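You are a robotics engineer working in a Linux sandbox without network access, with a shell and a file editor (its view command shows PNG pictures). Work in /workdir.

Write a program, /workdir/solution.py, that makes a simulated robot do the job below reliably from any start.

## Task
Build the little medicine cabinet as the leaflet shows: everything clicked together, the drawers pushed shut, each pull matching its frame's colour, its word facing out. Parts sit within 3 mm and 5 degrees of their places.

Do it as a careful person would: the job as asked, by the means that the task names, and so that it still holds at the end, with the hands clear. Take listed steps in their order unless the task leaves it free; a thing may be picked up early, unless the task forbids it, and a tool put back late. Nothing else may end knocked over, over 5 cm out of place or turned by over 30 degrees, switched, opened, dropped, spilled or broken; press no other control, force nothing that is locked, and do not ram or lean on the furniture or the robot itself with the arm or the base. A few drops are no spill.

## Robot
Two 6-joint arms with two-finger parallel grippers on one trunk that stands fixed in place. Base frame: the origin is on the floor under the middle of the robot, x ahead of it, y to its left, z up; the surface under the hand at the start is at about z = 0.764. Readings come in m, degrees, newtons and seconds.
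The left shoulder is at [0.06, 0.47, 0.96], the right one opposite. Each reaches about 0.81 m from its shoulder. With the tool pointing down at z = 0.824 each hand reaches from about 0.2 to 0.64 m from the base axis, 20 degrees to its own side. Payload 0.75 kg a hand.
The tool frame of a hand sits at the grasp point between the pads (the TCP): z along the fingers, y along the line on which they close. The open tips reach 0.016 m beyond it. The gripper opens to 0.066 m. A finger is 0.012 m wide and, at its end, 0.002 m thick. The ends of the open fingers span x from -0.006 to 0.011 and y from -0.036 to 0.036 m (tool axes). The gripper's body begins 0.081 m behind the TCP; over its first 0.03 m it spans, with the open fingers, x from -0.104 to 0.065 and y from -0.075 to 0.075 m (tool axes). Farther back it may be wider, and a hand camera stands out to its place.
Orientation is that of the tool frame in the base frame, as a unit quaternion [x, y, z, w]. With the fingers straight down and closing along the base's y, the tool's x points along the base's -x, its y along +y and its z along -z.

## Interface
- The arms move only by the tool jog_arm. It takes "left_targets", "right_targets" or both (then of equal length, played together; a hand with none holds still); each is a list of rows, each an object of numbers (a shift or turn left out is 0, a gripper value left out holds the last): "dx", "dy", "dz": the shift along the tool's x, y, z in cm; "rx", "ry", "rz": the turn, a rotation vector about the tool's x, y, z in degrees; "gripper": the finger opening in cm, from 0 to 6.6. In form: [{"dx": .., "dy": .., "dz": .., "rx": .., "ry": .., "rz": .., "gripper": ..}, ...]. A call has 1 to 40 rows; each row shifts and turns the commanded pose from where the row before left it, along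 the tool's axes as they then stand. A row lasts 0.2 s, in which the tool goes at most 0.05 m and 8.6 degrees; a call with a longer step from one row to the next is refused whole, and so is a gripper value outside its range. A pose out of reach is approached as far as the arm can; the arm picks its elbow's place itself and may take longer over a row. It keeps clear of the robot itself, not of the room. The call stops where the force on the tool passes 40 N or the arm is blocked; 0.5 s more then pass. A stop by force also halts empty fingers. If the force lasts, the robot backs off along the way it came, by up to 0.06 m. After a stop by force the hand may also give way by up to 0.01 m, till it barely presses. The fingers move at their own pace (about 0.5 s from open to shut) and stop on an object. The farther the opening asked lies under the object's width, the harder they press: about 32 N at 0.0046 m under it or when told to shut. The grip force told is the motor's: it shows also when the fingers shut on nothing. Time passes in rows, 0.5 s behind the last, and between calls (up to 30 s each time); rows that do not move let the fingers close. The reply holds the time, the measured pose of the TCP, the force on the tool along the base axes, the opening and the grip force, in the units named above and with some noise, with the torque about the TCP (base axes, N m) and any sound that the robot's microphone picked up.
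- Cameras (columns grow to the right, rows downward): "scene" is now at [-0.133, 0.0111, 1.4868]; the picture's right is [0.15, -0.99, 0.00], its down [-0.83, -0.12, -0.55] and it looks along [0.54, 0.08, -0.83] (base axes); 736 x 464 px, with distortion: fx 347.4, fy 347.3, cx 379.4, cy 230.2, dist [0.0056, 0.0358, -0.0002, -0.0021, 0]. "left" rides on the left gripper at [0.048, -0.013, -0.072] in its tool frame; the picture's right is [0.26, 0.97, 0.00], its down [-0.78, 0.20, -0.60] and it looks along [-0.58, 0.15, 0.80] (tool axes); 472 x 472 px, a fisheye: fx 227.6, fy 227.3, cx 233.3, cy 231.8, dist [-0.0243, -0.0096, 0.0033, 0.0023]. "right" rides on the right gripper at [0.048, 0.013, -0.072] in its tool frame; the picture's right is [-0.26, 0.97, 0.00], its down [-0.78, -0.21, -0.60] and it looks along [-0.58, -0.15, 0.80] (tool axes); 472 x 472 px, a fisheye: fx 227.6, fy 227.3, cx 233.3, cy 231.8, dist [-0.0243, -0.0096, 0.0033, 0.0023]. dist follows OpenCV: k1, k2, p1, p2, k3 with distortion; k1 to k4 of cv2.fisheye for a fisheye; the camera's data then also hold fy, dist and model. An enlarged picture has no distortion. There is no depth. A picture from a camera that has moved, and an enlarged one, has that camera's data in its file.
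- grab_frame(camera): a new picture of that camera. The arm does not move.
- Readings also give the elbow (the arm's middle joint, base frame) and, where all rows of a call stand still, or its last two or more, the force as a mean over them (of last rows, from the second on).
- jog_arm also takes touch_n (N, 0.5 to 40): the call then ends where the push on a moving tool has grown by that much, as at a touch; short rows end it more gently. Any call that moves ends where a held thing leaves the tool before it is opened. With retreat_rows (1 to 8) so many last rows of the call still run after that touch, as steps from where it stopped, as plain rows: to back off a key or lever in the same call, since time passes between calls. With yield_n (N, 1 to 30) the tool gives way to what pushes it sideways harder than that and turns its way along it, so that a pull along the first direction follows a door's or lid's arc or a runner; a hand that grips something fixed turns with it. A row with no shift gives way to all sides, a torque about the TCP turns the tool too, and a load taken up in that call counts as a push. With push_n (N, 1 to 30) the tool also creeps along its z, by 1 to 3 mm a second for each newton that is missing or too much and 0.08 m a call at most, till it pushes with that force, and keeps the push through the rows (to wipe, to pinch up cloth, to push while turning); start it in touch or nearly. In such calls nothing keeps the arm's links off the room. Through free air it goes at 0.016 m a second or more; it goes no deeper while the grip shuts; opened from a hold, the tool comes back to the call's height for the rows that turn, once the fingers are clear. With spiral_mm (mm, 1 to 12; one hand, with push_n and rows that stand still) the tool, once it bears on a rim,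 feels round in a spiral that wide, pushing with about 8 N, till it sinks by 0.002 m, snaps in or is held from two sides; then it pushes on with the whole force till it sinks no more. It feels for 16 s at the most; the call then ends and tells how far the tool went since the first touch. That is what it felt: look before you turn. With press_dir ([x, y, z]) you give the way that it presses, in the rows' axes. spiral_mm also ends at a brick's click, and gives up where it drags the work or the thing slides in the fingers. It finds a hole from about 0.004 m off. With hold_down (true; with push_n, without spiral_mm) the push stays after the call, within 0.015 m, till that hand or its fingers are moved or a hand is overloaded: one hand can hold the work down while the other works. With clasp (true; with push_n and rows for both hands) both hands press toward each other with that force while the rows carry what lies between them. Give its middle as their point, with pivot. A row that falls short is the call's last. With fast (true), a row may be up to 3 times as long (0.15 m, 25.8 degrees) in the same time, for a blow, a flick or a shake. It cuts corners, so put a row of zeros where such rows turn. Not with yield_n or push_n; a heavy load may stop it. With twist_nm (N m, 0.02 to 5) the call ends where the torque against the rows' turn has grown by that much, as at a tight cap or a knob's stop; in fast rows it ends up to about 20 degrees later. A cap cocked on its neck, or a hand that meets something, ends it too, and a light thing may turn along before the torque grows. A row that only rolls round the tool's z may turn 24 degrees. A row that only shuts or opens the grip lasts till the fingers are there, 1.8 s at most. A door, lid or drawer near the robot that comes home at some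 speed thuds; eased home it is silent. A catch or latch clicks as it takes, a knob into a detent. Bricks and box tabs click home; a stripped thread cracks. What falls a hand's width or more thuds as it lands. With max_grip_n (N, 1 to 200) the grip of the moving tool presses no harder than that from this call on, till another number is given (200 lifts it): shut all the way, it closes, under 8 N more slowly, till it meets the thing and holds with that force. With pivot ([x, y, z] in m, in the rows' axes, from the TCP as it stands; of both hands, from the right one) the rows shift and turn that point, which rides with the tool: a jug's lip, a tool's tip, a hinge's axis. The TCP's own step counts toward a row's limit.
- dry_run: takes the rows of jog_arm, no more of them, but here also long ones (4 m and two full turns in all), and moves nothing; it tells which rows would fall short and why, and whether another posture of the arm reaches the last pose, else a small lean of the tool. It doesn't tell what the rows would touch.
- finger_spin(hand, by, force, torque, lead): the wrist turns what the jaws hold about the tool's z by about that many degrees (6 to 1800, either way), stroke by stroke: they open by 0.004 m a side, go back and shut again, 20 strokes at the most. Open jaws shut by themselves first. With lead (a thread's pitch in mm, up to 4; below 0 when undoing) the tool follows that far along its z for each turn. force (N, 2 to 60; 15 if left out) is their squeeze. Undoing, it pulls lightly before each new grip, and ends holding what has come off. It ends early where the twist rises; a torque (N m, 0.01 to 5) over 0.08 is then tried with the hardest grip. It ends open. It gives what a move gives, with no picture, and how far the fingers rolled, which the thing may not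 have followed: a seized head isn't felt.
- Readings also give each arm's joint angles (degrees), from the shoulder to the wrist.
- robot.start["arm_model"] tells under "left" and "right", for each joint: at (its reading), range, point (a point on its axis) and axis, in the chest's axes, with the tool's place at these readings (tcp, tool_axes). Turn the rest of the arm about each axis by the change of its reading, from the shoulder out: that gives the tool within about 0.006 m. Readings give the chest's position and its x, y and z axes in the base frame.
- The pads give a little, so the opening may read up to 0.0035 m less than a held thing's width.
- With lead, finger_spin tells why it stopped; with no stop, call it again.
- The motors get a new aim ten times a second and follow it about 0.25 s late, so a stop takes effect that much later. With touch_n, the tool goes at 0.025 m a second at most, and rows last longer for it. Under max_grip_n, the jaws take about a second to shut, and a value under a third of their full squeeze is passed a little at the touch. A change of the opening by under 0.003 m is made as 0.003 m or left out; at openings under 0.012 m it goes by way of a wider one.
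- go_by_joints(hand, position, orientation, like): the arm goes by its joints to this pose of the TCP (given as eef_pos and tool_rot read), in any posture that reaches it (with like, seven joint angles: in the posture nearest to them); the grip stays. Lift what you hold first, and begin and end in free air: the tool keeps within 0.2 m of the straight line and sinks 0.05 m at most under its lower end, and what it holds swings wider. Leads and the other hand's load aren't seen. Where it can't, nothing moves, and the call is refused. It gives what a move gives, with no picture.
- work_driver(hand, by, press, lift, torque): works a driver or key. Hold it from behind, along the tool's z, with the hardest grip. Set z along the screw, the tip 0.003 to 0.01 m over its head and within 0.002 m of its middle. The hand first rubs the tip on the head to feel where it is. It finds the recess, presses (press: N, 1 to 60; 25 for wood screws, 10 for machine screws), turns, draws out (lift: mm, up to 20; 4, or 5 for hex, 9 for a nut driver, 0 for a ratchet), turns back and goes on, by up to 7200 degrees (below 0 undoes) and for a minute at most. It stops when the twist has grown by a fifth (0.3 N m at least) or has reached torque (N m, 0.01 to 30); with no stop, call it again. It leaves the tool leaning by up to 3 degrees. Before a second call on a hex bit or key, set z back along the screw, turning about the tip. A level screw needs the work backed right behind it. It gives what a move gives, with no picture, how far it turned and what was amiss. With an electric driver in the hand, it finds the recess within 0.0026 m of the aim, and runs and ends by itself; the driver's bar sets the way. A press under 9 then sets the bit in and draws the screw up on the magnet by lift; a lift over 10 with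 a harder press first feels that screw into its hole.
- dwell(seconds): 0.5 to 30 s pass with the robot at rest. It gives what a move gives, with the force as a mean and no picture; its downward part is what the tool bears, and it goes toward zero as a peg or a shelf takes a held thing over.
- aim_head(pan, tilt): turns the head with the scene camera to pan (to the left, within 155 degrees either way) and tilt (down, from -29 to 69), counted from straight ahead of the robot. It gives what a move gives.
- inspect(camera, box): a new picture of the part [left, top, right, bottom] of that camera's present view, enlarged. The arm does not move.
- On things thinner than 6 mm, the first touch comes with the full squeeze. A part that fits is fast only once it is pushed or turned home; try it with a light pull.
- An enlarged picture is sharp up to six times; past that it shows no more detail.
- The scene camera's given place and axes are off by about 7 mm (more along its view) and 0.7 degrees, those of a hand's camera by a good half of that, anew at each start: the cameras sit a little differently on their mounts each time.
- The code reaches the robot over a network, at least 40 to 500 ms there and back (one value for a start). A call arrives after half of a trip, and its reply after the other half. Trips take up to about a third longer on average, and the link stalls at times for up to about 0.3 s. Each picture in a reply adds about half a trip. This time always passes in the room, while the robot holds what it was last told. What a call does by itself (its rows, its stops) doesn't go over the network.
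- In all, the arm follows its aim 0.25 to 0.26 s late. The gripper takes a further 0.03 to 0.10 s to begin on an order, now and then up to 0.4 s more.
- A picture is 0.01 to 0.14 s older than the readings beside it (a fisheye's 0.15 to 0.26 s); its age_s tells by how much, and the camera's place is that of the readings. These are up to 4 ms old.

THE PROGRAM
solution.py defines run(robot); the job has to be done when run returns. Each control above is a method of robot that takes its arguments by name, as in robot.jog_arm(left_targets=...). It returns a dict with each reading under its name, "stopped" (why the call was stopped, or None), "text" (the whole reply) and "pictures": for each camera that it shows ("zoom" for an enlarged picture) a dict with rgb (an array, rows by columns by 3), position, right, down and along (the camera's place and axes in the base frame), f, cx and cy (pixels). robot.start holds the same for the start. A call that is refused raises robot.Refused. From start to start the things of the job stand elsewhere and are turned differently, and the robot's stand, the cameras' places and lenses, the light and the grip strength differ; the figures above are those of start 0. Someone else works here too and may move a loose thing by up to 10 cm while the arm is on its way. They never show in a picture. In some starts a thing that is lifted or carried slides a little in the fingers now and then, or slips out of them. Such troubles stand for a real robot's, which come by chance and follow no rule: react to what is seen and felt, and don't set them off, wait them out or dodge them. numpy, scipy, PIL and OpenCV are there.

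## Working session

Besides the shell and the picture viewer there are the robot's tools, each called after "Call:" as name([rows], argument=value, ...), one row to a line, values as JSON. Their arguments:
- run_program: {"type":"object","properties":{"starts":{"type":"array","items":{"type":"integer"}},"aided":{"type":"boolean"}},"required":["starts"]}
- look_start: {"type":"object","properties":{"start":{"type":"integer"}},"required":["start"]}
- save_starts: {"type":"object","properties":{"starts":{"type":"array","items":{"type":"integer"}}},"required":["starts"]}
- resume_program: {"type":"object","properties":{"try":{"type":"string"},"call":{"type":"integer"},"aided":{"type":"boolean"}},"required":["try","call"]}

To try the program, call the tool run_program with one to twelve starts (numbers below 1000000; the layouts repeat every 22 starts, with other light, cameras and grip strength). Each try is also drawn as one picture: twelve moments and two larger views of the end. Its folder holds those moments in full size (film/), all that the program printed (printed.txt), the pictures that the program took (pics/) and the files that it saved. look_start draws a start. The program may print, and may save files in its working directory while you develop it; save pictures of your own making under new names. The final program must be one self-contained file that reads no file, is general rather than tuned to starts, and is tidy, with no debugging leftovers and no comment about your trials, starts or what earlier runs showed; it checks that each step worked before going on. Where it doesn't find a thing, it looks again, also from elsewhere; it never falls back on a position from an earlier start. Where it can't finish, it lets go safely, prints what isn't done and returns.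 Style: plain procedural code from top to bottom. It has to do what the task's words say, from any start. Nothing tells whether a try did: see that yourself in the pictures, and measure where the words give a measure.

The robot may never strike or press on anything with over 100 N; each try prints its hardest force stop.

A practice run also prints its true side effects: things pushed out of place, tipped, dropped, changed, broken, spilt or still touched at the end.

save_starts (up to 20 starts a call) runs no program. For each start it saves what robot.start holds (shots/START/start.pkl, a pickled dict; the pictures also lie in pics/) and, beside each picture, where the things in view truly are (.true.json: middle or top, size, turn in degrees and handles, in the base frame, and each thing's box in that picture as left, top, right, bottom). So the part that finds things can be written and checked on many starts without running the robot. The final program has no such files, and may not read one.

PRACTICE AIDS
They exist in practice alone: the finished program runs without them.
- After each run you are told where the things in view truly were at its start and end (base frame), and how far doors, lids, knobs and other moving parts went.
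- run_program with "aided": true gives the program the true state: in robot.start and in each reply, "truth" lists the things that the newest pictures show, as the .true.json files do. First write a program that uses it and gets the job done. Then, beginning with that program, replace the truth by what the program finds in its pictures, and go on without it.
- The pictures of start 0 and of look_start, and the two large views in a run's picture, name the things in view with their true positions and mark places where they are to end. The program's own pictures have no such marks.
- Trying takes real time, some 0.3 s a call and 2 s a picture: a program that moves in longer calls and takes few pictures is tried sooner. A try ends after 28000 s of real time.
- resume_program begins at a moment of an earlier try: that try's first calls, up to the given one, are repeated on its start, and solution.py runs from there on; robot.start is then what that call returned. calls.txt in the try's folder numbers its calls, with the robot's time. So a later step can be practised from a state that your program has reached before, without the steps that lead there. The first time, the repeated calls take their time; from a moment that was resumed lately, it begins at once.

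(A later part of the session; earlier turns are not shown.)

Call:
run_program(starts=[3], aided=true)

```text
start 3: the program ran to its end; ended at 84 s after 49 calls; force stops 0; side effects: pd green is still touched; picture: runs/011_start3/film.png
truly, at the start (base frame, m): blue drawer frame middle [0.445, 0.22, 0.801], turned -90.0 degrees; small drawer middle [0.34, 0.515, 0.794], turned -90.0 degrees; small drawer middle [0.34, 0.37, 0.794], turned -90.0 degrees; small drawer middle [0.34, 0.07, 0.794], turned -90.0 degrees; green drawer frame middle [0.505, 0.37, 0.8], turned -90.0 degrees; yellow drawer frame middle [0.505, 0.515, 0.8], turned -90.0 degrees; cabinet top middle [0.505, 0.07, 0.783], turned -90.0 degrees; carrying handle middle [0.54, -0.07, 0.794], turned -90.0 degrees; blue drawer pull middle [0.419, -0.043, 0.781], turned -48.0 degrees; green drawer pull middle [0.487, -0.108, 0.781], turned -54.0 degrees; yellow drawer pull middle [0.283, -0.094, 0.781], turned 108.0 degrees; medicine cabinet kit board middle [0.415, 0.22, 0.768], turned -90.0 degrees; medicine cabinet leaflet middle [0.703, 0.21, 0.897], turned -92.0 degrees
truly, at the end (base frame, m): blue drawer frame middle [0.452, 0.215, 0.801], turned -91.0 degrees; small drawer middle [0.341, 0.515, 0.794], turned -90.0 degrees; small drawer middle [0.341, 0.37, 0.794], turned -90.0 degrees; small drawer middle [0.341, 0.07, 0.794], turned -90.0 degrees; green drawer frame middle [0.452, 0.215, 0.852], turned -91.0 degrees; yellow drawer frame middle [0.505, 0.515, 0.8], turned -90.0 degrees; cabinet top middle [0.505, 0.07, 0.783], turned -90.0 degrees; carrying handle middle [0.54, -0.07, 0.794], turned -90.0 degrees; blue drawer pull middle [0.419, -0.043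, 0.781], turned -49.0 degrees; green drawer pull middle [0.487, -0.108, 0.781], turned -54.0 degrees; yellow drawer pull middle [0.283, -0.094, 0.781], turned 108.0 degrees; medicine cabinet kit board middle [0.415, 0.22, 0.768], turned -90.0 degrees; medicine cabinet leaflet middle [0.703, 0.21, 0.897], turned -92.0 degrees; yellow t-shirt middle [0.377, -0.427, 0.775], its own corners (two of the hem, then the upper outer ends) [[0.486, -0.4, 0.777], [0.485, -0.475, 0.772], [0.406, -0.494, 0.773], [0.406, -0.364, 0.775]], the middle of its top edge [0.488, -0.423, 0.773], 29% lying open; right tool box catch middle [0.638, -0.427, 0.896], turned to 0.0 degrees (shut 0.0, open 100.0)
truly, parts that move: right tool box catch turns from 0 (shut) to 100 (open) degrees: 0 at the start, 0 to 0 on the way, 0 at the end
.34  0.16 -0.42 -0.26]
    blue drawer frame [0.446, 0.219, 0.801] -90.0 0
    green drawer frame [0.446, 0.219, 0.853] -91.0 0
    yellow drawer frame [0.505, 0.515, 0.8] -90.0 0
  arrive 2 [-0.42  0.16 -0.17]
push 5 t=72.7 [448.6 223.2 849.7] dq [-0.04 -0.32 -0.06  0.42 -0.39 -0.22] F [0.4 2.4 6.7] gap 0.0 heard: snap
push 10 t=74.9 [448.8 223.  849.6] dq [-0.03 -0.36  0.03  0.38 -0.6  -0.19] F [ 1.   0.1 12.3] gap 0.0 
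push 15 t=77.1 [449.8 222.5 849.4] dq [ 0.01 -0.34  0.03  0.29 -0.94  0.01] F [-0.8  1.7 15.7] gap 0.0 
push 20 t=79.3 [450.9 221.4 849.5] dq [-0.03 -0.33  0.01  0.27 -1.33 -0.02] F [-2.1  2.2 21.4] gap 0.0 
push 25 t=81.5 [452.1 220.6 849.5] dq [-0.02 -0.43  0.17  0.21 -1.97  0.04] F [-2.7  3.3 27.9] gap 0.0 
push 30 t=83.8 [453.7 219.7 849.6] dq [-0.01 -0.37  0.05  0.19 -2.32  0.07] F [-4.2  4.3 32.9] gap 0.0 
    blue drawer frame [0.452, 0.215, 0.801] -91.0 0
    green drawer frame [0.452, 0.215, 0.852] -91.0 0
    yellow drawer frame [0.505, 0.515, 0.8] -90.0 0
```

```bash
cd /workdir; cat $(ls -d runs/*_start* | tail -1)/printed.txt | tail -n +7 | cut -c1-300
```

```text
  ~look left green #5 share 0.86 [-2.7  1.  -0.2 -0.2  0.6 -0.1]
  arrive 3 [ 1.56 -1.16  0.74]
gripped t=44.1 [508.  423.9 819.3] dq [-0.05 -0.48 -0.26 -0.15  0.03 -0.27] F [ 1.8 -0.2  3.9] gap 3.0 
  ~look left green #6 share 0.78 [-0.4  0.5  0.  -1.1  0.2  0.4]
    green drawer frame [0.497, 0.368, 0.875] -91.0 2
[495.91 369.93 900.71] [-1.09  2.45 -0.25]
  ~look left blue #7 share 0.00 [ 0.  0. -0. -0. -0. -0.]
    blue drawer frame [0.445, 0.22, 0.801] -90.0 0
  arrive 2 [-0.04  0.35 -0.54]
  ~look left blue #8 share 0.00 [-0.  0.  0. -0.  0. -0.]
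  ~look left green #9 share 0.69 [-0.5  0.3  0.2  0.3 -0.  -0.3]
rel [-0.45  0.62 59.54  0.41  0.03 -0.2 ]
down t=54.3 [449.2 276.5 880.1] dq [ 0.22 -0.36 -0.55 -0.15  0.42  0.17] F [0.4 0.4 2. ] gap 3.0 
   rel [-0.45  0.51 58.34  0.41  0.03 -0.2 ]
down t=55.3 [448.3 276.9 877.3] dq [ 0.21 -0.46 -0.22 -0.15  0.19  0.18] F [ 1.  -1.1  2.1] gap 3.0 
   rel [-1.36  0.88 55.54  0.4   0.03 -0.22]
down t=56.3 [448.7 276.6 875. ] dq [ 0.2  -0.35 -0.33 -0.16  0.19  0.18] F [ 0.8 -0.1  2.4] gap 3.0 
   rel [-0.97  0.56 53.23  0.39  0.03 -0.23]
down t=57.3 [448.3 276.3 873.6] dq [ 0.14 -0.44 -0.3  -0.17  0.26  0.02] F [-0.4  0.5  3.3] gap 3.0 
   rel [-1.27  0.24 51.83  0.39  0.03 -0.12]
down t=58.3 [449.  276.2 872.5] dq [ 0.15 -0.47 -0.45 -0.11  0.33  0.01] F [1.3 0.6 3.2] gap 3.0 
   rel [-0.59  0.12 50.73  0.39 -0.08 -0.13]
down t=59.3 [448.9 276.1 871.8] dq [ 0.11 -0.66 -0.42 -0.06  0.39  0.07] F [-1.8  1.8  6.1] gap 3.0 
   rel [-0.81  0.01 50.04  0.38 -0.2  -0.25]
down t=60.3 [449.6 276.3 871.1] dq [ 0.24 -0.81 -0.46 -0.23  0.37  0.29] F [0.9 1.8 9. ] gap 3.0 
   rel [-0.15  0.25 49.53  0.16 -0.31 -0.26]
down t=61.3 [449.8 276.4 870.9] dq [ 0.24 -1.01 -0.51 -0.18  0.52  0.27] F [ 0.7  0.8 14.3] gap 3.0 
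   rel [ 0.03  0.34 49.34  0.16 -0.42 -0.26]
    blue drawer frame [0.446, 0.219, 0.801] -90.0 0
    green drawer frame [0.446, 0.219, 0.853] -91.0 0
    yellow drawer frame [0.505, 0.515, 0.8] -90.0 0
  arrive 2 [-0.42  0.16 -0.17]
push 5 t=72.7 [448.6 223.2 849.7] dq [-0.04 -0.32 -0.06  0.42 -0.39 -0.22] F [0.4 2.4 6.7] gap 0.0 heard: snap
push 10 t=74.9 [448.8 223.  849.6] dq [-0.03 -0.36  0.03  0.38 -0.6  -0.19] F [ 1.   0.1 12.3] gap 0.0 
push 15 t=77.1 [449.8 222.5 849.4] dq [ 0.01 -0.34  0.03  0.29 -0.94  0.01] F [-0.8  1.7 15.7] gap 0.0 
push 20 t=79.3 [450.9 221.4 849.5] dq [-0.03 -0.33  0.01  0.27 -1.33 -0.02] F [-2.1  2.2 21.4] gap 0.0 
push 25 t=81.5 [452.1 220.6 849.5] dq [-0.02 -0.43  0.17  0.21 -1.97  0.04] F [-2.7  3.3 27.9] gap 0.0 
push 30 t=83.8 [453.7 219.7 849.6] dq [-0.01 -0.37  0.05  0.19 -2.32  0.07] F [-4.2  4.3 32.9] gap 0.0 
    blue drawer frame [0.452, 0.215, 0.801] -91.0 0
    green drawer frame [0.452, 0.215, 0.852] -91.0 0
    yellow drawer frame [0.505, 0.515, 0.8] -90.0 0
                                                                                                                                                                                                                                                                                                            
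```

```bash
cd /workdir && ls && wc -l src/*.py dev.py e6.py && cat mk.sh
```

```text
__pycache__
dev.py
e1.py
e2.py
e3.py
e4.py
e5.py
e6.py
mk.sh
out
pics
runs
shots
solution.py
src
start0
tools
xlib.py
   56 src/a_geom.py
  115 src/b_shapes.py
  223 src/c_see.py
   52 src/d_arm.py
  108 src/e_move.py
   72 src/f_look.py
   84 dev.py
   30 e6.py
  740 total
#!/bin/bash
cd /workdir; cat $(ls src/*.py | grep -v z_) dev.py "$@" > solution.py; python3 -m py_compile solution.py
```

```bash
cd /workdir && cat src/a_geom.py src/b_shapes.py src/c_see.py
```

```text
from types import SimpleNamespace

import cv2
import numpy as np
from scipy.optimize import least_squares
from scipy.spatial import ConvexHull
from scipy.spatial.transform import Rotation

# Lengths are in mm and angles in degrees; poses are 4 x 4 matrices.
X, Y, Z = np.eye(3)
inv = np.linalg.inv
norm = np.linalg.norm


# ---------------------------------------------------------------- poses

def turn(vector):
    return Rotation.from_rotvec(vector, degrees=True).as_matrix()


def turn_vector(matrix):
    return Rotation.from_matrix(matrix[:3, :3]).as_rotvec(degrees=True)


def pose(position=(0, 0, 0), rotation=np.eye(3)):
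    result = np.eye(4)
    result[:3, :3] = rotation
    result[:3, 3] = position
    return result


def shift(x=0, y=0, z=0):
    return pose((x, y, z))


def spin(vector):
    return pose(rotation=turn(vector))


def apply(frame, points):
    return np.asarray(points, float) @ frame[:3, :3].T + frame[:3, 3]


def unit(vectors):
    return vectors / np.maximum(norm(vectors, axis=-1, keepdims=True), 1e-12)


def gap_between(a, b):
    """Shift and turn that lead from pose a to pose b, along a's axes."""
    step = inv(a) @ b
    return np.r_[step[:3, 3], turn_vector(step)]


def heading(frame):
    return np.degrees(np.arctan2(frame[1, 0] - frame[0, 1], frame[0, 0] + frame[1, 1]))


# ---------------------------------------------------------------- shapes of the parts
# A part's x points to the cabinet's back, its y to the left and its z up.

def block(x, y, z):
    return [(a, b, c) for a in x for b in y for c in z]


def post(y, rings, x=0.0):
    angles = np.radians(np.arange(0, 360, 18))
    return [(x + r * np.cos(a), y + r * np.sin(a), z) for r, z in rings for a in angles]


def make_shape(colour, pieces, spacing):
    """Convex pieces (corners, edge radius) -> their planes, and samples of the outer edges."""
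    solids, samples = [], []
    for corners, radius in pieces:
        hull = ConvexHull(np.array(corners, float))
        planes = hull.equations
        solids.append(np.unique(planes.round(5) + 0.0, axis=0))
        for face, neighbours in enumerate(hull.neighbors):
            for k, other in enumerate(neighbours):
                if other < face or planes[face, :3] @ planes[other, :3] > 0.9999:
                    continue
                a, b = hull.points[np.delete(hull.simplices[face], k)]
                count = max(1, round(norm(b - a) / spacing))
                for s in (np.arange(count) + 0.5) / count:
                    samples.append(np.r_[a + s * (b - a), unit(b - a), planes[face, :3], planes[other, :3], radius])
    samples = np.array(samples)
    point, along, first = samples[:, 0:3], samples[:, 3:6], samples[:, 6:9]
    angles = np.radians(np.arange(7.5, 360, 15))[:, None, None]
    ring = np.cos(angles) * first + np.sin(angles) * np.cross(along, first)
    probes = point + 0.1 * ring
    filled = np.any([(probes @ s[:, :3].T + s[:, 3] < 0).all(-1) for s in solids], axis=0)
    count = filled.sum(0)
    smooth = (first * samples[:, 9:12]).sum(1) > 0.9
    keep = (count < 22) & ((count != 12) | smooth)
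    samples[count >= 12, 12] = 0
    outward = unit((ring * ~filled[..., None]).sum(0))
    samples = np.c_[samples, outward, smooth][keep]
    return {"solids": solids, "colours": [colour] * len(solids), "edges": samples,
            "corners": [np.array(corners, float) for corners, _ in pieces]}


def frame_shape(colour):
    """Origin: the middle of the rim."""
    pieces = [(block((-58, 58), (side * 52, side * 56), (-46.5, 0)), 0.6) for side in (-1, 1)]
    pieces += [(block((54, 58), (-52, 52), (-46.5, 0)), 0.6),
               (block((-58, -54), (-52, 52), (-5, 0)), 0.6),
               (block((-58, 58), (-56, 56), (-50, -46.5)), 0.6)]
    return make_shape(colour, pieces, 4)


def top_shape():
    """Origin: the middle of the face that rests on the upper frame."""
    pieces = [(block((-58, 58), (side * 52, side * 56), (3, 16)), 0.6) for side in (-1, 1)]
    pieces += [(block((side * 54, side * 58), (-52, 52), (3, 16)), 0.6) for side in (-1, 1)]
    pieces += [(block((-58, 58), (-56, 56), (0, 3)), 0.6)]
    pieces += [(post(side * 28, [(3.5, 3), (3.5, 10), (2.7, 11)]), 0) for side in (-1, 1)]
    return make_shape("white", pieces, 4)


def drawer_shape():
    """Origin: the middle of the front's lower edge, on its inner face."""
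    pieces = [(block((-3, 0), (-55, 55), (0, 42)), 0.6),
              (block((-23, -3), (-20, 20), (0, 3)), 0.6),
              (block((0, 106), (-47.5, 47.5), (0, 3)), 0),
              (block((105, 108), (-47.5, 47.5), (3, 36)), 0)]
    pieces += [(block((0, 106), (side * 47.5, side * 50.5), (0, 38)) + block([110], [side * 47.5], (0, 38)), 0) for side in (-1, 1)]
    pieces += [(post(side * 11, [(3, 3), (3, 10), (2.2, 11)], -13), 0) for side in (-1, 1)]
    return make_shape("white", pieces, 4)


def handle_shape():
    """Origin: between the feet."""
    pieces = [(block((-8, 8), (-38, 38), (28, 42)), 3)]
    pieces += [(post(side * 28, [(7.5, 0), (7.5, 28)]), 0) for side in (-1, 1)]
    return make_shape("red", pieces, 2)


def pull_shape(colour):
    """Origin: between the holes."""
    return make_shape(colour, [(block((-8, 8), (-21, 21), (0, 21)), 1.0)], 1.2)


def finger_shape(opening):
    """The fingers' ends in the tool's frame."""
    outline = [(-1, 0, 16), (9, 0, 16), (-1, 1.6, 16), (9, 1.6, 16),
               (-13.6, 3.4, -20), (16.6, 3.4, -20), (16, 17.3, -20), (-13.6, 17.3, -20)]
    pieces = [([(x, side * (opening / 2 + y), z) for x, y, z in outline], 0) for side in (-1, 1)]
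    shape = make_shape("black", pieces, 1.0)
    shape["edges"] = shape["edges"][shape["edges"][:, 2] > -12]
    return shape


def join(parts):
    """One shape from several (shape, pose) pairs."""
    whole = {"solids": [], "colours": [], "edges": [], "corners": []}
    for shape, place in parts:
        whole["solids"] += [planes @ inv(place) for planes in shape["solids"]]
        whole["colours"] += shape["colours"]
        whole["corners"] += [apply(place, corners) for corners in shape["corners"]]
        edges = shape["edges"].copy()
        for i in (0, 3, 6, 9, 13):
            edges[:, i:i + 3] = edges[:, i:i + 3] @ place[:3, :3].T
        edges[:, :3] += place[:3, 3]
        whole["edges"].append(edges)
    whole["edges"] = np.concatenate(whole["edges"])
    return whole


def middle_of(shape):
    corners = np.concatenate(shape["corners"])
    return (corners.min(0) + corners.max(0)) / 2


# ---------------------------------------------------------------- pictures

def camera_pose(picture):
    axes = np.c_[picture["right"], picture["down"], picture["along"]]
    return pose(np.array(picture["position"]) * 1000, Rotation.from_matrix(axes).as_matrix())


def project(picture, points):
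    """Pixels of points given in the camera's frame."""
    x, y, z = np.moveaxis(np.asarray(points, float), -1, 0)
    if picture.get("model") == "fisheye":
        k = picture["dist"]
        r = np.maximum(np.hypot(x, y), 1e-9)
        t = np.arctan2(r, z)
        s = np.minimum(t, 1.3) ** 2
        scale = t * (1 + s * (k[0] + s * (k[1] + s * (k[2] + s * k[3])))) / r
        a, b = x * scale, y * scale
    else:
        a, b = x / np.maximum(z, 1), y / np.maximum(z, 1)
        if "dist" in picture:
            k = picture["dist"]
            s = a * a + b * b
            scale = 1 + s * (k[0] + s * (k[1] + s * k[4]))
            a, b = (a * scale + 2 * k[2] * a * b + k[3] * (s + 2 * a * a),
                    b * scale + k[2] * (s + 2 * b * b) + 2 * k[3] * a * b)
    return np.stack([picture["cx"] + picture["f"] * a, picture["cy"] + picture.get("fy", picture["f"]) * b], -1)


def sample(image, pixels):
    grid = pixels.astype(np.float32).reshape(len(pixels), -1, 2)
    values = cv2.remap(image, grid, None, cv2.INTER_LINEAR, borderMode=cv2.BORDER_REPLICATE)
    return values.reshape(pixels.shape[:-1] + image.shape[2:])


def first_hit(solids, eye, points):
    """For rays from the eye through the points: where they first meet a solid (1 = at the point), and which."""
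    rays = points - eye
    nearest, which = np.full(len(points), np.inf), np.full(len(points), -1)
    for index, planes in enumerate(solids):
        slope = rays @ planes[:, :3].T
        where = -(planes[:, :3] @ eye + planes[:, 3]) / np.where(np.abs(slope) < 1e-9, 1e-9, slope)
        enter = np.where(slope < 0, where, -np.inf).max(1)
        leave = np.where(slope >= 0, where, np.inf).min(1)
        hit = (enter < leave) & (enter > 0) & (enter < nearest)
        nearest[hit], which[hit] = enter[hit], index
    return nearest, which


def visible_edges(shape, place, screens=()):
    """Edge samples seen from the camera: points, directions, and the piece to either side of each."""
    eye = inv(place)[:3, 3]
    edges = shape["edges"]
    point, along, first, second = (edges[:, i:i + 3] for i in (0, 3, 6, 9))
    radius, outward, smooth = edges[:, 12:13], edges[:, 13:16], edges[:, 16] > 0
    ray = unit(point - eye)
    outline = (first * ray).sum(1) * (second * ray).sum(1) < 0
    across = unit(np.cross(along, ray))
    across *= np.sign((across * outward).sum(1, keepdims=True) + 1e-9)
    keep = (outline | ~smooth) & (np.abs((along * ray).sum(1)) < 0.97)
    keep &= first_hit(shape["solids"], eye, point + 0.15 * outward)[0] > 1
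    for other, other_place in screens:
        to_other = inv(other_place) @ place
        keep &= first_hit(other["solids"], apply(to_other, eye), apply(to_other, point + outward))[0] > 1
    rounded = point + radius * (np.where(outline[:, None], across, unit(first + second)) - first - second)
    inner = first_hit(shape["solids"], eye, (point - 0.6 * across)[keep])[1]
    outer = first_hit(shape["solids"], eye, (point + 0.6 * across)[keep])[1]
    return rounded[keep], along[keep], across[keep], inner, outer, np.flatnonzero(keep)


def ramp(values, low, high):
    return np.clip((values - low) / (high - low), 0, 1)


def colour_maps(picture):
    """How much each pixel looks like each colour of the kit, like the black hand, and its tones for edge finding."""
    if "maps" not in picture:
        rgb = cv2.GaussianBlur(picture["rgb"].astype(np.float32), (0, 0), 0.8)
        logs = np.log(rgb + 5)
        a, b = logs[..., 0] - logs[..., 1], logs[..., 2] - logs[..., 1]
        bright = rgb.max(2)
        grey = ramp(np.abs(a), 0.3, 0.15) * ramp(np.abs(b), 0.35, 0.2)
        picture["maps"] = {
            "blue": ramp(b - a, 0.3, 0.6) * ramp(b, 0.1, 0.3),
            "green": ramp(a, -0.15, -0.4) * ramp(b, -0.15, -0.35),
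            "yellow": ramp(b, -0.7, -1.0) * ramp(a, -0.15, 0) * ramp(a, 0.6, 0.45),
            "red": ramp(a, 0.45, 0.8) * ramp(b, 0.45, 0.25),
            "white": ramp(a - b, 0.42, 0.28) * ramp(b, 0.45, 0.25) * ramp(a, -0.4, -0.2) * ramp(bright, 45, 70),
            "black": grey * ramp(bright, 65, 50),
            "tones": np.dstack([np.log(rgb.mean(2) + 20), 0.5 * a, 0.5 * b])}
    return picture["maps"]


def edge_evidence(picture, shape, place, screens, reach):
    """For each edge sample: how its pixel moves with the pose, and the evidence of an edge across it."""
    maps = colour_maps(picture)
    points, along, across, inner, outer, index = visible_edges(shape, place, screens)
    seen = apply(place, points)
    pixel = project(picture, seen)
    moves = np.stack([project(picture, seen + 0.1 * axis) - pixel for axis in place[:3, :3].T], -1) * 10
    tangent = unit(np.einsum("nij,nj->ni", moves, along))
    normal = tangent[:, ::-1] * (1, -1)
    normal *= np.sign(np.einsum("ni,nij,nj->n", normal, moves, across))[:, None]
    slope = np.einsum("ni,nij->nj", normal, moves)
    slopes = np.c_[slope, np.radians(np.cross(points - middle_of(shape), slope))]
    height, width = picture["rgb"].shape[:2]
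    keep = (pixel > 3).all(1) & (pixel < (width - 4, height - 4)).all(1) & (seen[:, 2] > 10) & (inner >= 0)
    if "black" in shape["colours"]:
        keep &= outer < 0
    if keep.sum() < 12:
        return None
    pixel, tangent, normal, inner, outer = (v[keep] for v in (pixel, tangent, normal, inner, outer))
    offsets = np.arange(-reach - 3, reach + 4)
    line = pixel[:, None] + offsets[:, None] * normal[:, None]
    strips = [sample(maps["tones"], line + step * tangent[:, None]) for step in (-3, 0, 3)]
    tones = np.mean(strips, axis=0)
    rise = norm(tones[:, 2:] - tones[:, :-2], axis=2) / 2
    slant = norm(strips[2] - strips[0], axis=2)[:, 1:-1] / 6
    rise = np.maximum(rise - 1.5 * slant, 0)
    crest = np.clip(rise / np.maximum(cv2.dilate(rise, np.ones((1, 5), np.uint8)), 1e-6), 0, 1) ** 4
    evidence = (crest * rise ** 2 / (rise ** 2 + 0.012 ** 2) * (0.6 + 0.4 * np.tanh(rise / 0.06)))[:, 2:-2]
    colours = np.array(shape["colours"] + ["none"])
    free = 1 - sample(maps["black"], line) * ("black" not in shape["colours"])
    for colour in set(shape["colours"]):
        member = sample(maps[colour], line)
        inside, outside = colours[inner] == colour, colours[outer] == colour
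        evidence[inside] *= 0.1 + 0.9 * member[inside, :-6]
        evidence[outside] *= 0.1 + 0.9 * member[outside, 6:]
        rim = inside & (outer < 0)
        evidence[rim] *= 1 - 0.6 * member[rim, 6:]
    clear = free[:, :-6] * free[:, 6:]
    evidence *= np.where((outer < 0)[:, None], 0.3 + 0.7 * clear, clear)
    return slopes[keep], evidence, clear[:, reach], pixel, normal, index[keep]


def fit_shape(picture, shape, guess, spread, screens=(), trust=None):
    """Pose of a shape in the camera's frame from its edges.

    spread: how far the guess may be off, as (mm, degrees) or per axis of the shape.
    Returns the pose, the share of its edges that were found, and the error's covariance.
    """
    spread = np.repeat(spread, 6 // len(spread)).astype(float)
    middle = pose(middle_of(shape))
    place, share, hessian = guess, 0.0, np.diag(spread ** -2)
    scale = picture["f"] / max(norm((guess @ middle)[:3, 3]), 60)
    size = norm(np.ptp(np.concatenate(shape["corners"]), axis=0)) / 2
    width = (spread[:3].max() + np.radians(spread[3:].max()) * size * 0.5) * scale
    prior = np.diag((spread if trust is None else np.repeat(trust, 6 // len(trust))) ** -2.0)
    random = np.random.default_rng(0)
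    for stage in (1, 0.4, 0.15, 0, 0):
        reach = int(np.clip(2 * stage * width, 7, 110))
        found = edge_evidence(picture, shape, place, screens, reach)
        if found is None:
            return guess, 0.0, np.diag(spread ** 2)
        slopes, evidence, clear = found[:3]
        offsets = np.arange(-reach, reach + 1)
        drift = gap_between(guess @ middle, place @ middle)
        rows = np.arange(len(slopes))
        steps = np.zeros((1, 6))
        blur = max(stage * width / 6, 1.0)
        if stage * width > 2:
            table = cv2.GaussianBlur(cv2.dilate(evidence, np.ones((1, 2 * int(blur / 2) + 1), np.uint8)),
                                     (2 * int(2 * blur) + 1, 1), blur / 1.5)
            tries = random.normal(size=(2500, 6)) * spread * stage * random.uniform(0.2, 1, (2500, 1))
            columns = np.clip(np.rint(tries @ slopes.T).astype(int), -reach, reach) + reach
            steps = np.r_[steps, tries[np.argsort(-table[rows, columns].sum(1))[:7]]]
        best = None
        for step in steps:
            for sigma in np.geomspace(1.5 * blur, max(blur / 3, 1.0), 7):
                expected = slopes @ step
                weight = evidence * np.exp(-0.5 * ((offsets - expected[:, None]) / sigma) ** 2)
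                total = weight.sum(1)
                target = (weight @ offsets) / np.maximum(total, 1e-9)
                weighted = slopes.T * (total / (total + 0.3)) / (4 + sigma ** 2)
                matrix = weighted @ slopes + prior
                step = step + np.linalg.solve(matrix, 1.5 * weighted @ (target - expected) - prior @ (drift + step))
            score = weight.max(1).sum() - 2 * (drift + step) @ prior @ (drift + step)
            if best is None or score > best[0]:
                best = score, step, matrix, weight.max(1)
        _, step, hessian, support = best
        place = place @ middle @ pose(step[:3], turn(step[3:])) @ inv(middle)
        share = (support > 0.2).sum() / max(clear.sum(), 0.35 * len(clear))
    return place, share, inv(hessian)


def silhouettes(picture, shape, place, scale=1.0):
    """Masks of the shape's colours as the camera would see them."""
    height, width = picture["rgb"].shape[:2]
    labels = np.zeros((round(height * scale), round(width * scale)), np.uint8)
    names = sorted(set(shape["colours"]))
    pieces = [(apply(place, corners), colour) for corners, colour in zip(shape["corners"], shape["colours"])]
    for corners, colour in sorted(pieces, key=lambda piece: -norm(piece[0].mean(0))):
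        if corners[:, 2].min() > 5:
            pixels = np.clip(project(picture, corners) * scale, -3000, 3000)
            cv2.fillConvexPoly(labels, cv2.convexHull(np.int32(pixels * 8)), names.index(colour) + 1, shift=3)
    return {name: (labels == index + 1).astype(np.float32) for index, name in enumerate(names)}


def centre_by_colour(picture, shape, guess, reach):
    """Turns a guess about the camera till it lies on its colours, by up to `reach` mm.

    Returns it and how well the colours match (0 to 1).
    """
    middle = apply(guess, middle_of(shape))
    per_mm = picture["f"] / norm(middle)
    scale = min(1.0, 1.0 / per_mm, 40 / (reach * per_mm))
    pad = int(reach * per_mm * scale) + 1
    maps = colour_maps(picture)
    hidden = maps["black"] * ("black" not in shape["colours"])
    score, area = 0, 1e-6
    for colour, mask in silhouettes(picture, shape, guess, scale).items():
        signed = cv2.resize(2 * maps[colour] - 1 + hidden, mask.shape[::-1], interpolation=cv2.INTER_AREA)
        band = 2 * int(max(1, 3 * per_mm * scale)) + 1
        template = 1.5 * mask - 0.5 * cv2.dilate(mask, np.ones((band, band), np.uint8))
        score = score + cv2.matchTemplate(np.pad(signed, pad), template, cv2.TM_CCORR)
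        area += np.abs(template).sum()
    score = score / area - 0.03 * (np.hypot(*np.mgrid[-pad:pad + 1, -pad:pad + 1]) / pad) ** 2
    best = np.unravel_index(score.argmax(), score.shape)
    wanted = (np.array(best[::-1]) - pad) / scale
    moves = np.stack([project(picture, middle + axis) - project(picture, middle) for axis in (X, Y, Z)], -1)
    step = np.linalg.lstsq(np.r_[moves, [unit(middle)]], np.r_[wanted, 0], rcond=None)[0]
    return spin(np.degrees(np.cross(unit(middle), step) / norm(middle))) @ guess, score.max()
```

```bash
cd /workdir && cat src/d_arm.py src/e_move.py src/f_look.py
```

```text
# ---------------------------------------------------------------- the arms' geometry

UPPER_ARM, UPPER_ARM_BEND, FOREARM, HAND_LENGTH = 305.85, 11.23, 300.0, 199.7
LOW = np.array([-170, -100, 15, -170, -100, -168])
HIGH = np.array([170, 68, 170, 170, 122, 168])
SHOULDER = {"left": np.array([60.0, 470, 960]), "right": np.array([60.0, -470, 960])}


def about(axis, degrees):
    c, s = np.cos(np.radians(degrees)), np.sin(np.radians(degrees))
    return np.array([[c, 0, s], [0, 1, 0], [-s, 0, c]] if axis == "y" else [[c, -s, 0], [s, c, 0], [0, 0, 1]])


def arm_points(hand, q):
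    """Elbow, wrist and the tool's pose at these joint angles."""
    base = about("z", q[0])
    elbow = SHOULDER[hand] + base @ about("y", q[1] + UPPER_ARM_BEND)[:, 2] * UPPER_ARM
    forearm = base @ about("y", q[1] + q[2])
    wrist = elbow + forearm[:, 2] * FOREARM
    axes = forearm @ about("z", q[3]) @ about("y", q[4]) @ about("z", q[5])
    return elbow, wrist, pose(wrist + axes[:, 2] * HAND_LENGTH, axes)


def tool_at(hand, q):
    return arm_points(hand, q)[2]


def joints_for(hand, tool, near=None):
    """Joint angles for a tool pose (the wrist bent the way nearest to `near`), or None if it is too far."""
    x, y, z = tool[:3, 3] - tool[:3, 2] * HAND_LENGTH - SHOULDER[hand]
    reach = np.sqrt(x * x + y * y + z * z)
    bend = (reach ** 2 - UPPER_ARM ** 2 - FOREARM ** 2) / (2 * UPPER_ARM * FOREARM)
    if abs(bend) > 1:
        return None
    bend = np.arccos(bend)
    lift = np.arctan2(np.hypot(x, y), z) - np.arctan2(FOREARM * np.sin(bend), UPPER_ARM + FOREARM * np.cos(bend))
    arm = np.degrees([np.arctan2(y, x), lift, bend]) + (0, -UPPER_ARM_BEND, UPPER_ARM_BEND)
    m = (about("z", arm[0]) @ about("y", arm[1] + arm[2])).T @ tool[:3, :3]
    wrist = np.degrees([np.arctan2(m[1, 2], m[0, 2]), np.arccos(np.clip(m[2, 2], -1, 1)), np.arctan2(m[2, 1], -m[2, 0])])
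    if near is None:
        return np.r_[arm, wrist]
    options = [near[3:] + (w - near[3:] + 180) % 360 - 180 for w in (wrist, wrist * (1, -1, 1) + (180, 0, 180))]
    return np.r_[arm, min(options, key=lambda w: np.abs(w - near[3:]).sum())]


def jacobian(hand, q):
    """Shift (mm) and turn (degrees) of the tool along the base axes for each degree of each joint."""
    here = tool_at(hand, q)
    moved = [tool_at(hand, q + 0.01 * step) for step in np.eye(6)]
    return 100 * np.array([np.r_[(m - here)[:3, 3], turn_vector(m @ inv(here))] for m in moved]).T


# ---------------------------------------------------------------- moving

class Stuck(Exception):
    """A step of the job cannot be done."""


state = SimpleNamespace()


def take_readings(reply):
    state.reply = reply
    for hand in SHOULDER:
        if hand + "_eef_pos" in reply:
            axes = Rotation.from_quat(reply[hand + "_tool_rot"]).as_matrix()
            state.read[hand] = pose(np.array(reply[hand + "_eef_pos"]) * 1000, axes)
            state.gap[hand] = reply[hand + "_finger_gap"] * 1000
            state.force[hand] = np.array(reply[hand + "_wrist_force"])
            state.torque[hand] = np.array(reply[hand + "_torque"])
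    return reply


def begin(robot):
    state.robot, state.read, state.gap, state.force, state.torque = robot, {}, {}, {}, {}
    take_readings(robot.start)
    state.aim = {hand: joints_for(hand, state.read[hand]) for hand in SHOULDER}
    state.lens = {name: dict(picture) for name, picture in robot.start["pictures"].items()}
    state.mount = {hand: inv(state.read[hand]) @ camera_pose(state.lens[hand]) for hand in SHOULDER}
    state.told_mount = dict(state.mount)
    state.errors = {hand: np.zeros(9) for hand in SHOULDER}
    state.sightings = {hand: [] for hand in SHOULDER}


def joints_read(hand):
    q = joints_for(hand, state.read[hand], state.aim[hand])
    return state.aim[hand].copy() if q is None else q


def within_limits(q):
    return q is not None and (q >= LOW).all() and (q <= HIGH).all()


def straight_path(hand, start, goal, step=35, angle=7):
    """Joint angles along a straight line of the tool between two sets of joint angles."""
    a, b = tool_at(hand, start), tool_at(hand, goal)
    count = int(np.ceil(max(norm((b - a)[:3, 3]) / step, np.abs(goal - start).max() / angle, 1)))
    path = []
    for s in np.arange(1, count + 1) / count:
        between = start + s * (goal - start)
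        q = joints_for(hand, pose(a[:3, 3] + s * (b - a)[:3, 3], tool_at(hand, between)[:3, :3]), between)
        if not within_limits(q) or np.abs(q - between).max() > 45:
            return joint_path(hand, start, goal, step, angle)
        path.append(q)
    return path


def joint_path(hand, start, goal, step=35, angle=7):
    length = norm((tool_at(hand, goal) - tool_at(hand, start))[:3, 3])
    count = int(np.ceil(max(length / step, np.abs(goal - start).max() / angle, 1)))
    return [start + s * (goal - start) for s in np.arange(1, count + 1) / count]


def follow(hand, path, opening=None, **options):
    """Moves the aim through a list of joint angles. Returns why it was stopped, or None."""
    rows, aims = [], []
    last = state.aim[hand]
    for q in path:
        size = gap_between(tool_at(hand, last), tool_at(hand, q))
        count = int(max(norm(size[:3]) / 44, norm(size[3:]) / 7.8)) + 1
        for part in np.linspace(last, q, count + 1)[1:]:
            step = gap_between(tool_at(hand, aims[-1] if aims else last), tool_at(hand, part))
            rows.append(dict(zip(("dx", "dy", "dz", "rx", "ry", "rz"), map(float, step * (0.1, 0.1, 0.1, 1, 1, 1)))))
            aims.append(part)
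        last = q
    if opening is not None:
        rows[0]["gripper"] = opening / 10
    for first in range(0, len(rows), 40):
        reply = take_readings(state.robot.jog_arm(**{hand + "_targets": rows[first:first + 40]}, **options))
        state.aim[hand] = aims[first:first + 40][-1]
        if reply["stopped"]:
            state.aim[hand] = joints_read(hand)
            return reply["stopped"]
    return None


def set_grip(hand, opening, **options):
    return follow(hand, [state.aim[hand]], opening, **options)



def true_tool(hand, q, errors=None):
    """Where the tool truly is when the joints read q."""
    errors = state.errors[hand] if errors is None else errors
    return pose(errors[6:]) @ tool_at(hand, q + errors[:6])


def tool(hand):
    return true_tool(hand, joints_read(hand))


def joints_to(hand, target, near=None):
    """The readings at which the tool truly has this pose, or None where it cannot."""
    errors = state.errors[hand]
    for start in (state.aim[hand] if near is None else near, None):
        q = joints_for(hand, pose(-errors[6:]) @ target, start)
        if q is not None and within_limits(q - errors[:6]):
            return q - errors[:6]
    return None

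# ---------------------------------------------------------------- looking with the hands' cameras

def photograph(camera, points=None):
    """A picture, enlarged round these points (in the camera's frame) where that helps."""
    if points is not None:
        lens = state.lens[camera]
        size = np.array(lens["rgb"].shape[1::-1])
        pixels = np.clip(project(lens, points), 0, size - 1)
        half = max((np.ptp(pixels, axis=0) / size).max() / 2, 0.075) * size
        if half[0] < 0.37 * size[0] or camera == "scene":
            half = np.minimum(half, size / 2)
            centre = np.clip((pixels.min(0) + pixels.max(0)) / 2, half, size - half)
            box = [int(v) for v in np.r_[centre - half, centre + half]]
            return take_readings(state.robot.inspect(camera=camera, box=box))["pictures"]["zoom"]
    return take_readings(state.robot.grab_frame(camera=camera))["pictures"][camera]


def around(shape, place, margin):
    corners = np.concatenate(shape["corners"])
    low, high = corners.min(0) - margin, corners.max(0) + margin
    return apply(place, block(*zip(low, high)))


def eye(hand, picture=None):
    """True pose of a hand's camera, now or when it took this picture."""
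    if picture is None:
        return tool(hand) @ state.mount[hand]
    q = joints_for(hand, camera_pose(picture) @ inv(state.told_mount[hand]), state.aim[hand])
    return true_tool(hand, joints_read(hand) if q is None else q) @ state.mount[hand]


def find_mount(hand):
    """Finds where the camera sits on the hand from the open fingers in its picture."""
    fingers = finger_shape(state.gap[hand])
    guess = inv(state.told_mount[hand])
    picture = photograph(hand, apply(guess, block((-10, 14), (-50, 50), (0, 20))))
    fits = [fit_shape(picture, fingers, guess @ shift(z=z), (5, 0.2)) for z in (0, -6, 6)]
    place, share, _ = max(fits, key=lambda fit: fit[1])
    note("mount", hand, picture, fingers, place, share, gap_between(guess, place))
    if share > 0.8:
        state.mount[hand] = inv(place)
    return share > 0.8


def learn_errors(hand, picture, camera):
    """Fits the joints' zero errors to all poses that the camera was found to have."""
    q = joints_for(hand, camera_pose(picture) @ inv(state.told_mount[hand]), state.aim[hand])
    state.sightings[hand].append((q, camera @ inv(state.mount[hand])))

    def misfit(errors):
        gaps = [gap_between(seen, true_tool(hand, q, errors)) / (2, 2, 2, 0.4, 0.4, 0.4) for q, seen in state.sightings[hand]]
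        return np.r_[np.ravel(gaps), errors / (1.5, 1.5, 1.5, 2.5, 2.5, 2.5, 8, 8, 3)]

    state.errors[hand] = least_squares(misfit, state.errors[hand], loss="soft_l1", f_scale=2).x


def look(hand, shape, guess, spread, screens=(), picture=None, trust=None):
    """Pose of a shape as a hand's camera sees it, and the share of its edges that were found."""
    if picture is None:
        picture = photograph(hand, around(shape, inv(eye(hand)) @ guess, 4 + spread[0]))
    camera = eye(hand, picture)
    start = inv(camera) @ guess
    screens = [(other, inv(camera) @ place) for other, place in screens]
    starts = [start]
    if spread[0] > 4:
        starts.append(centre_by_colour(picture, shape, start, 3 * spread[0])[0])
        spread = (0.6 * spread[0],) + tuple(spread[1:])
    place, share, _ = max((fit_shape(picture, shape, s, spread, screens, trust) for s in starts), key=lambda fit: fit[1])
    note("look", hand, picture, shape, place, share, gap_between(start, place), screens)
    return camera @ place, share
```

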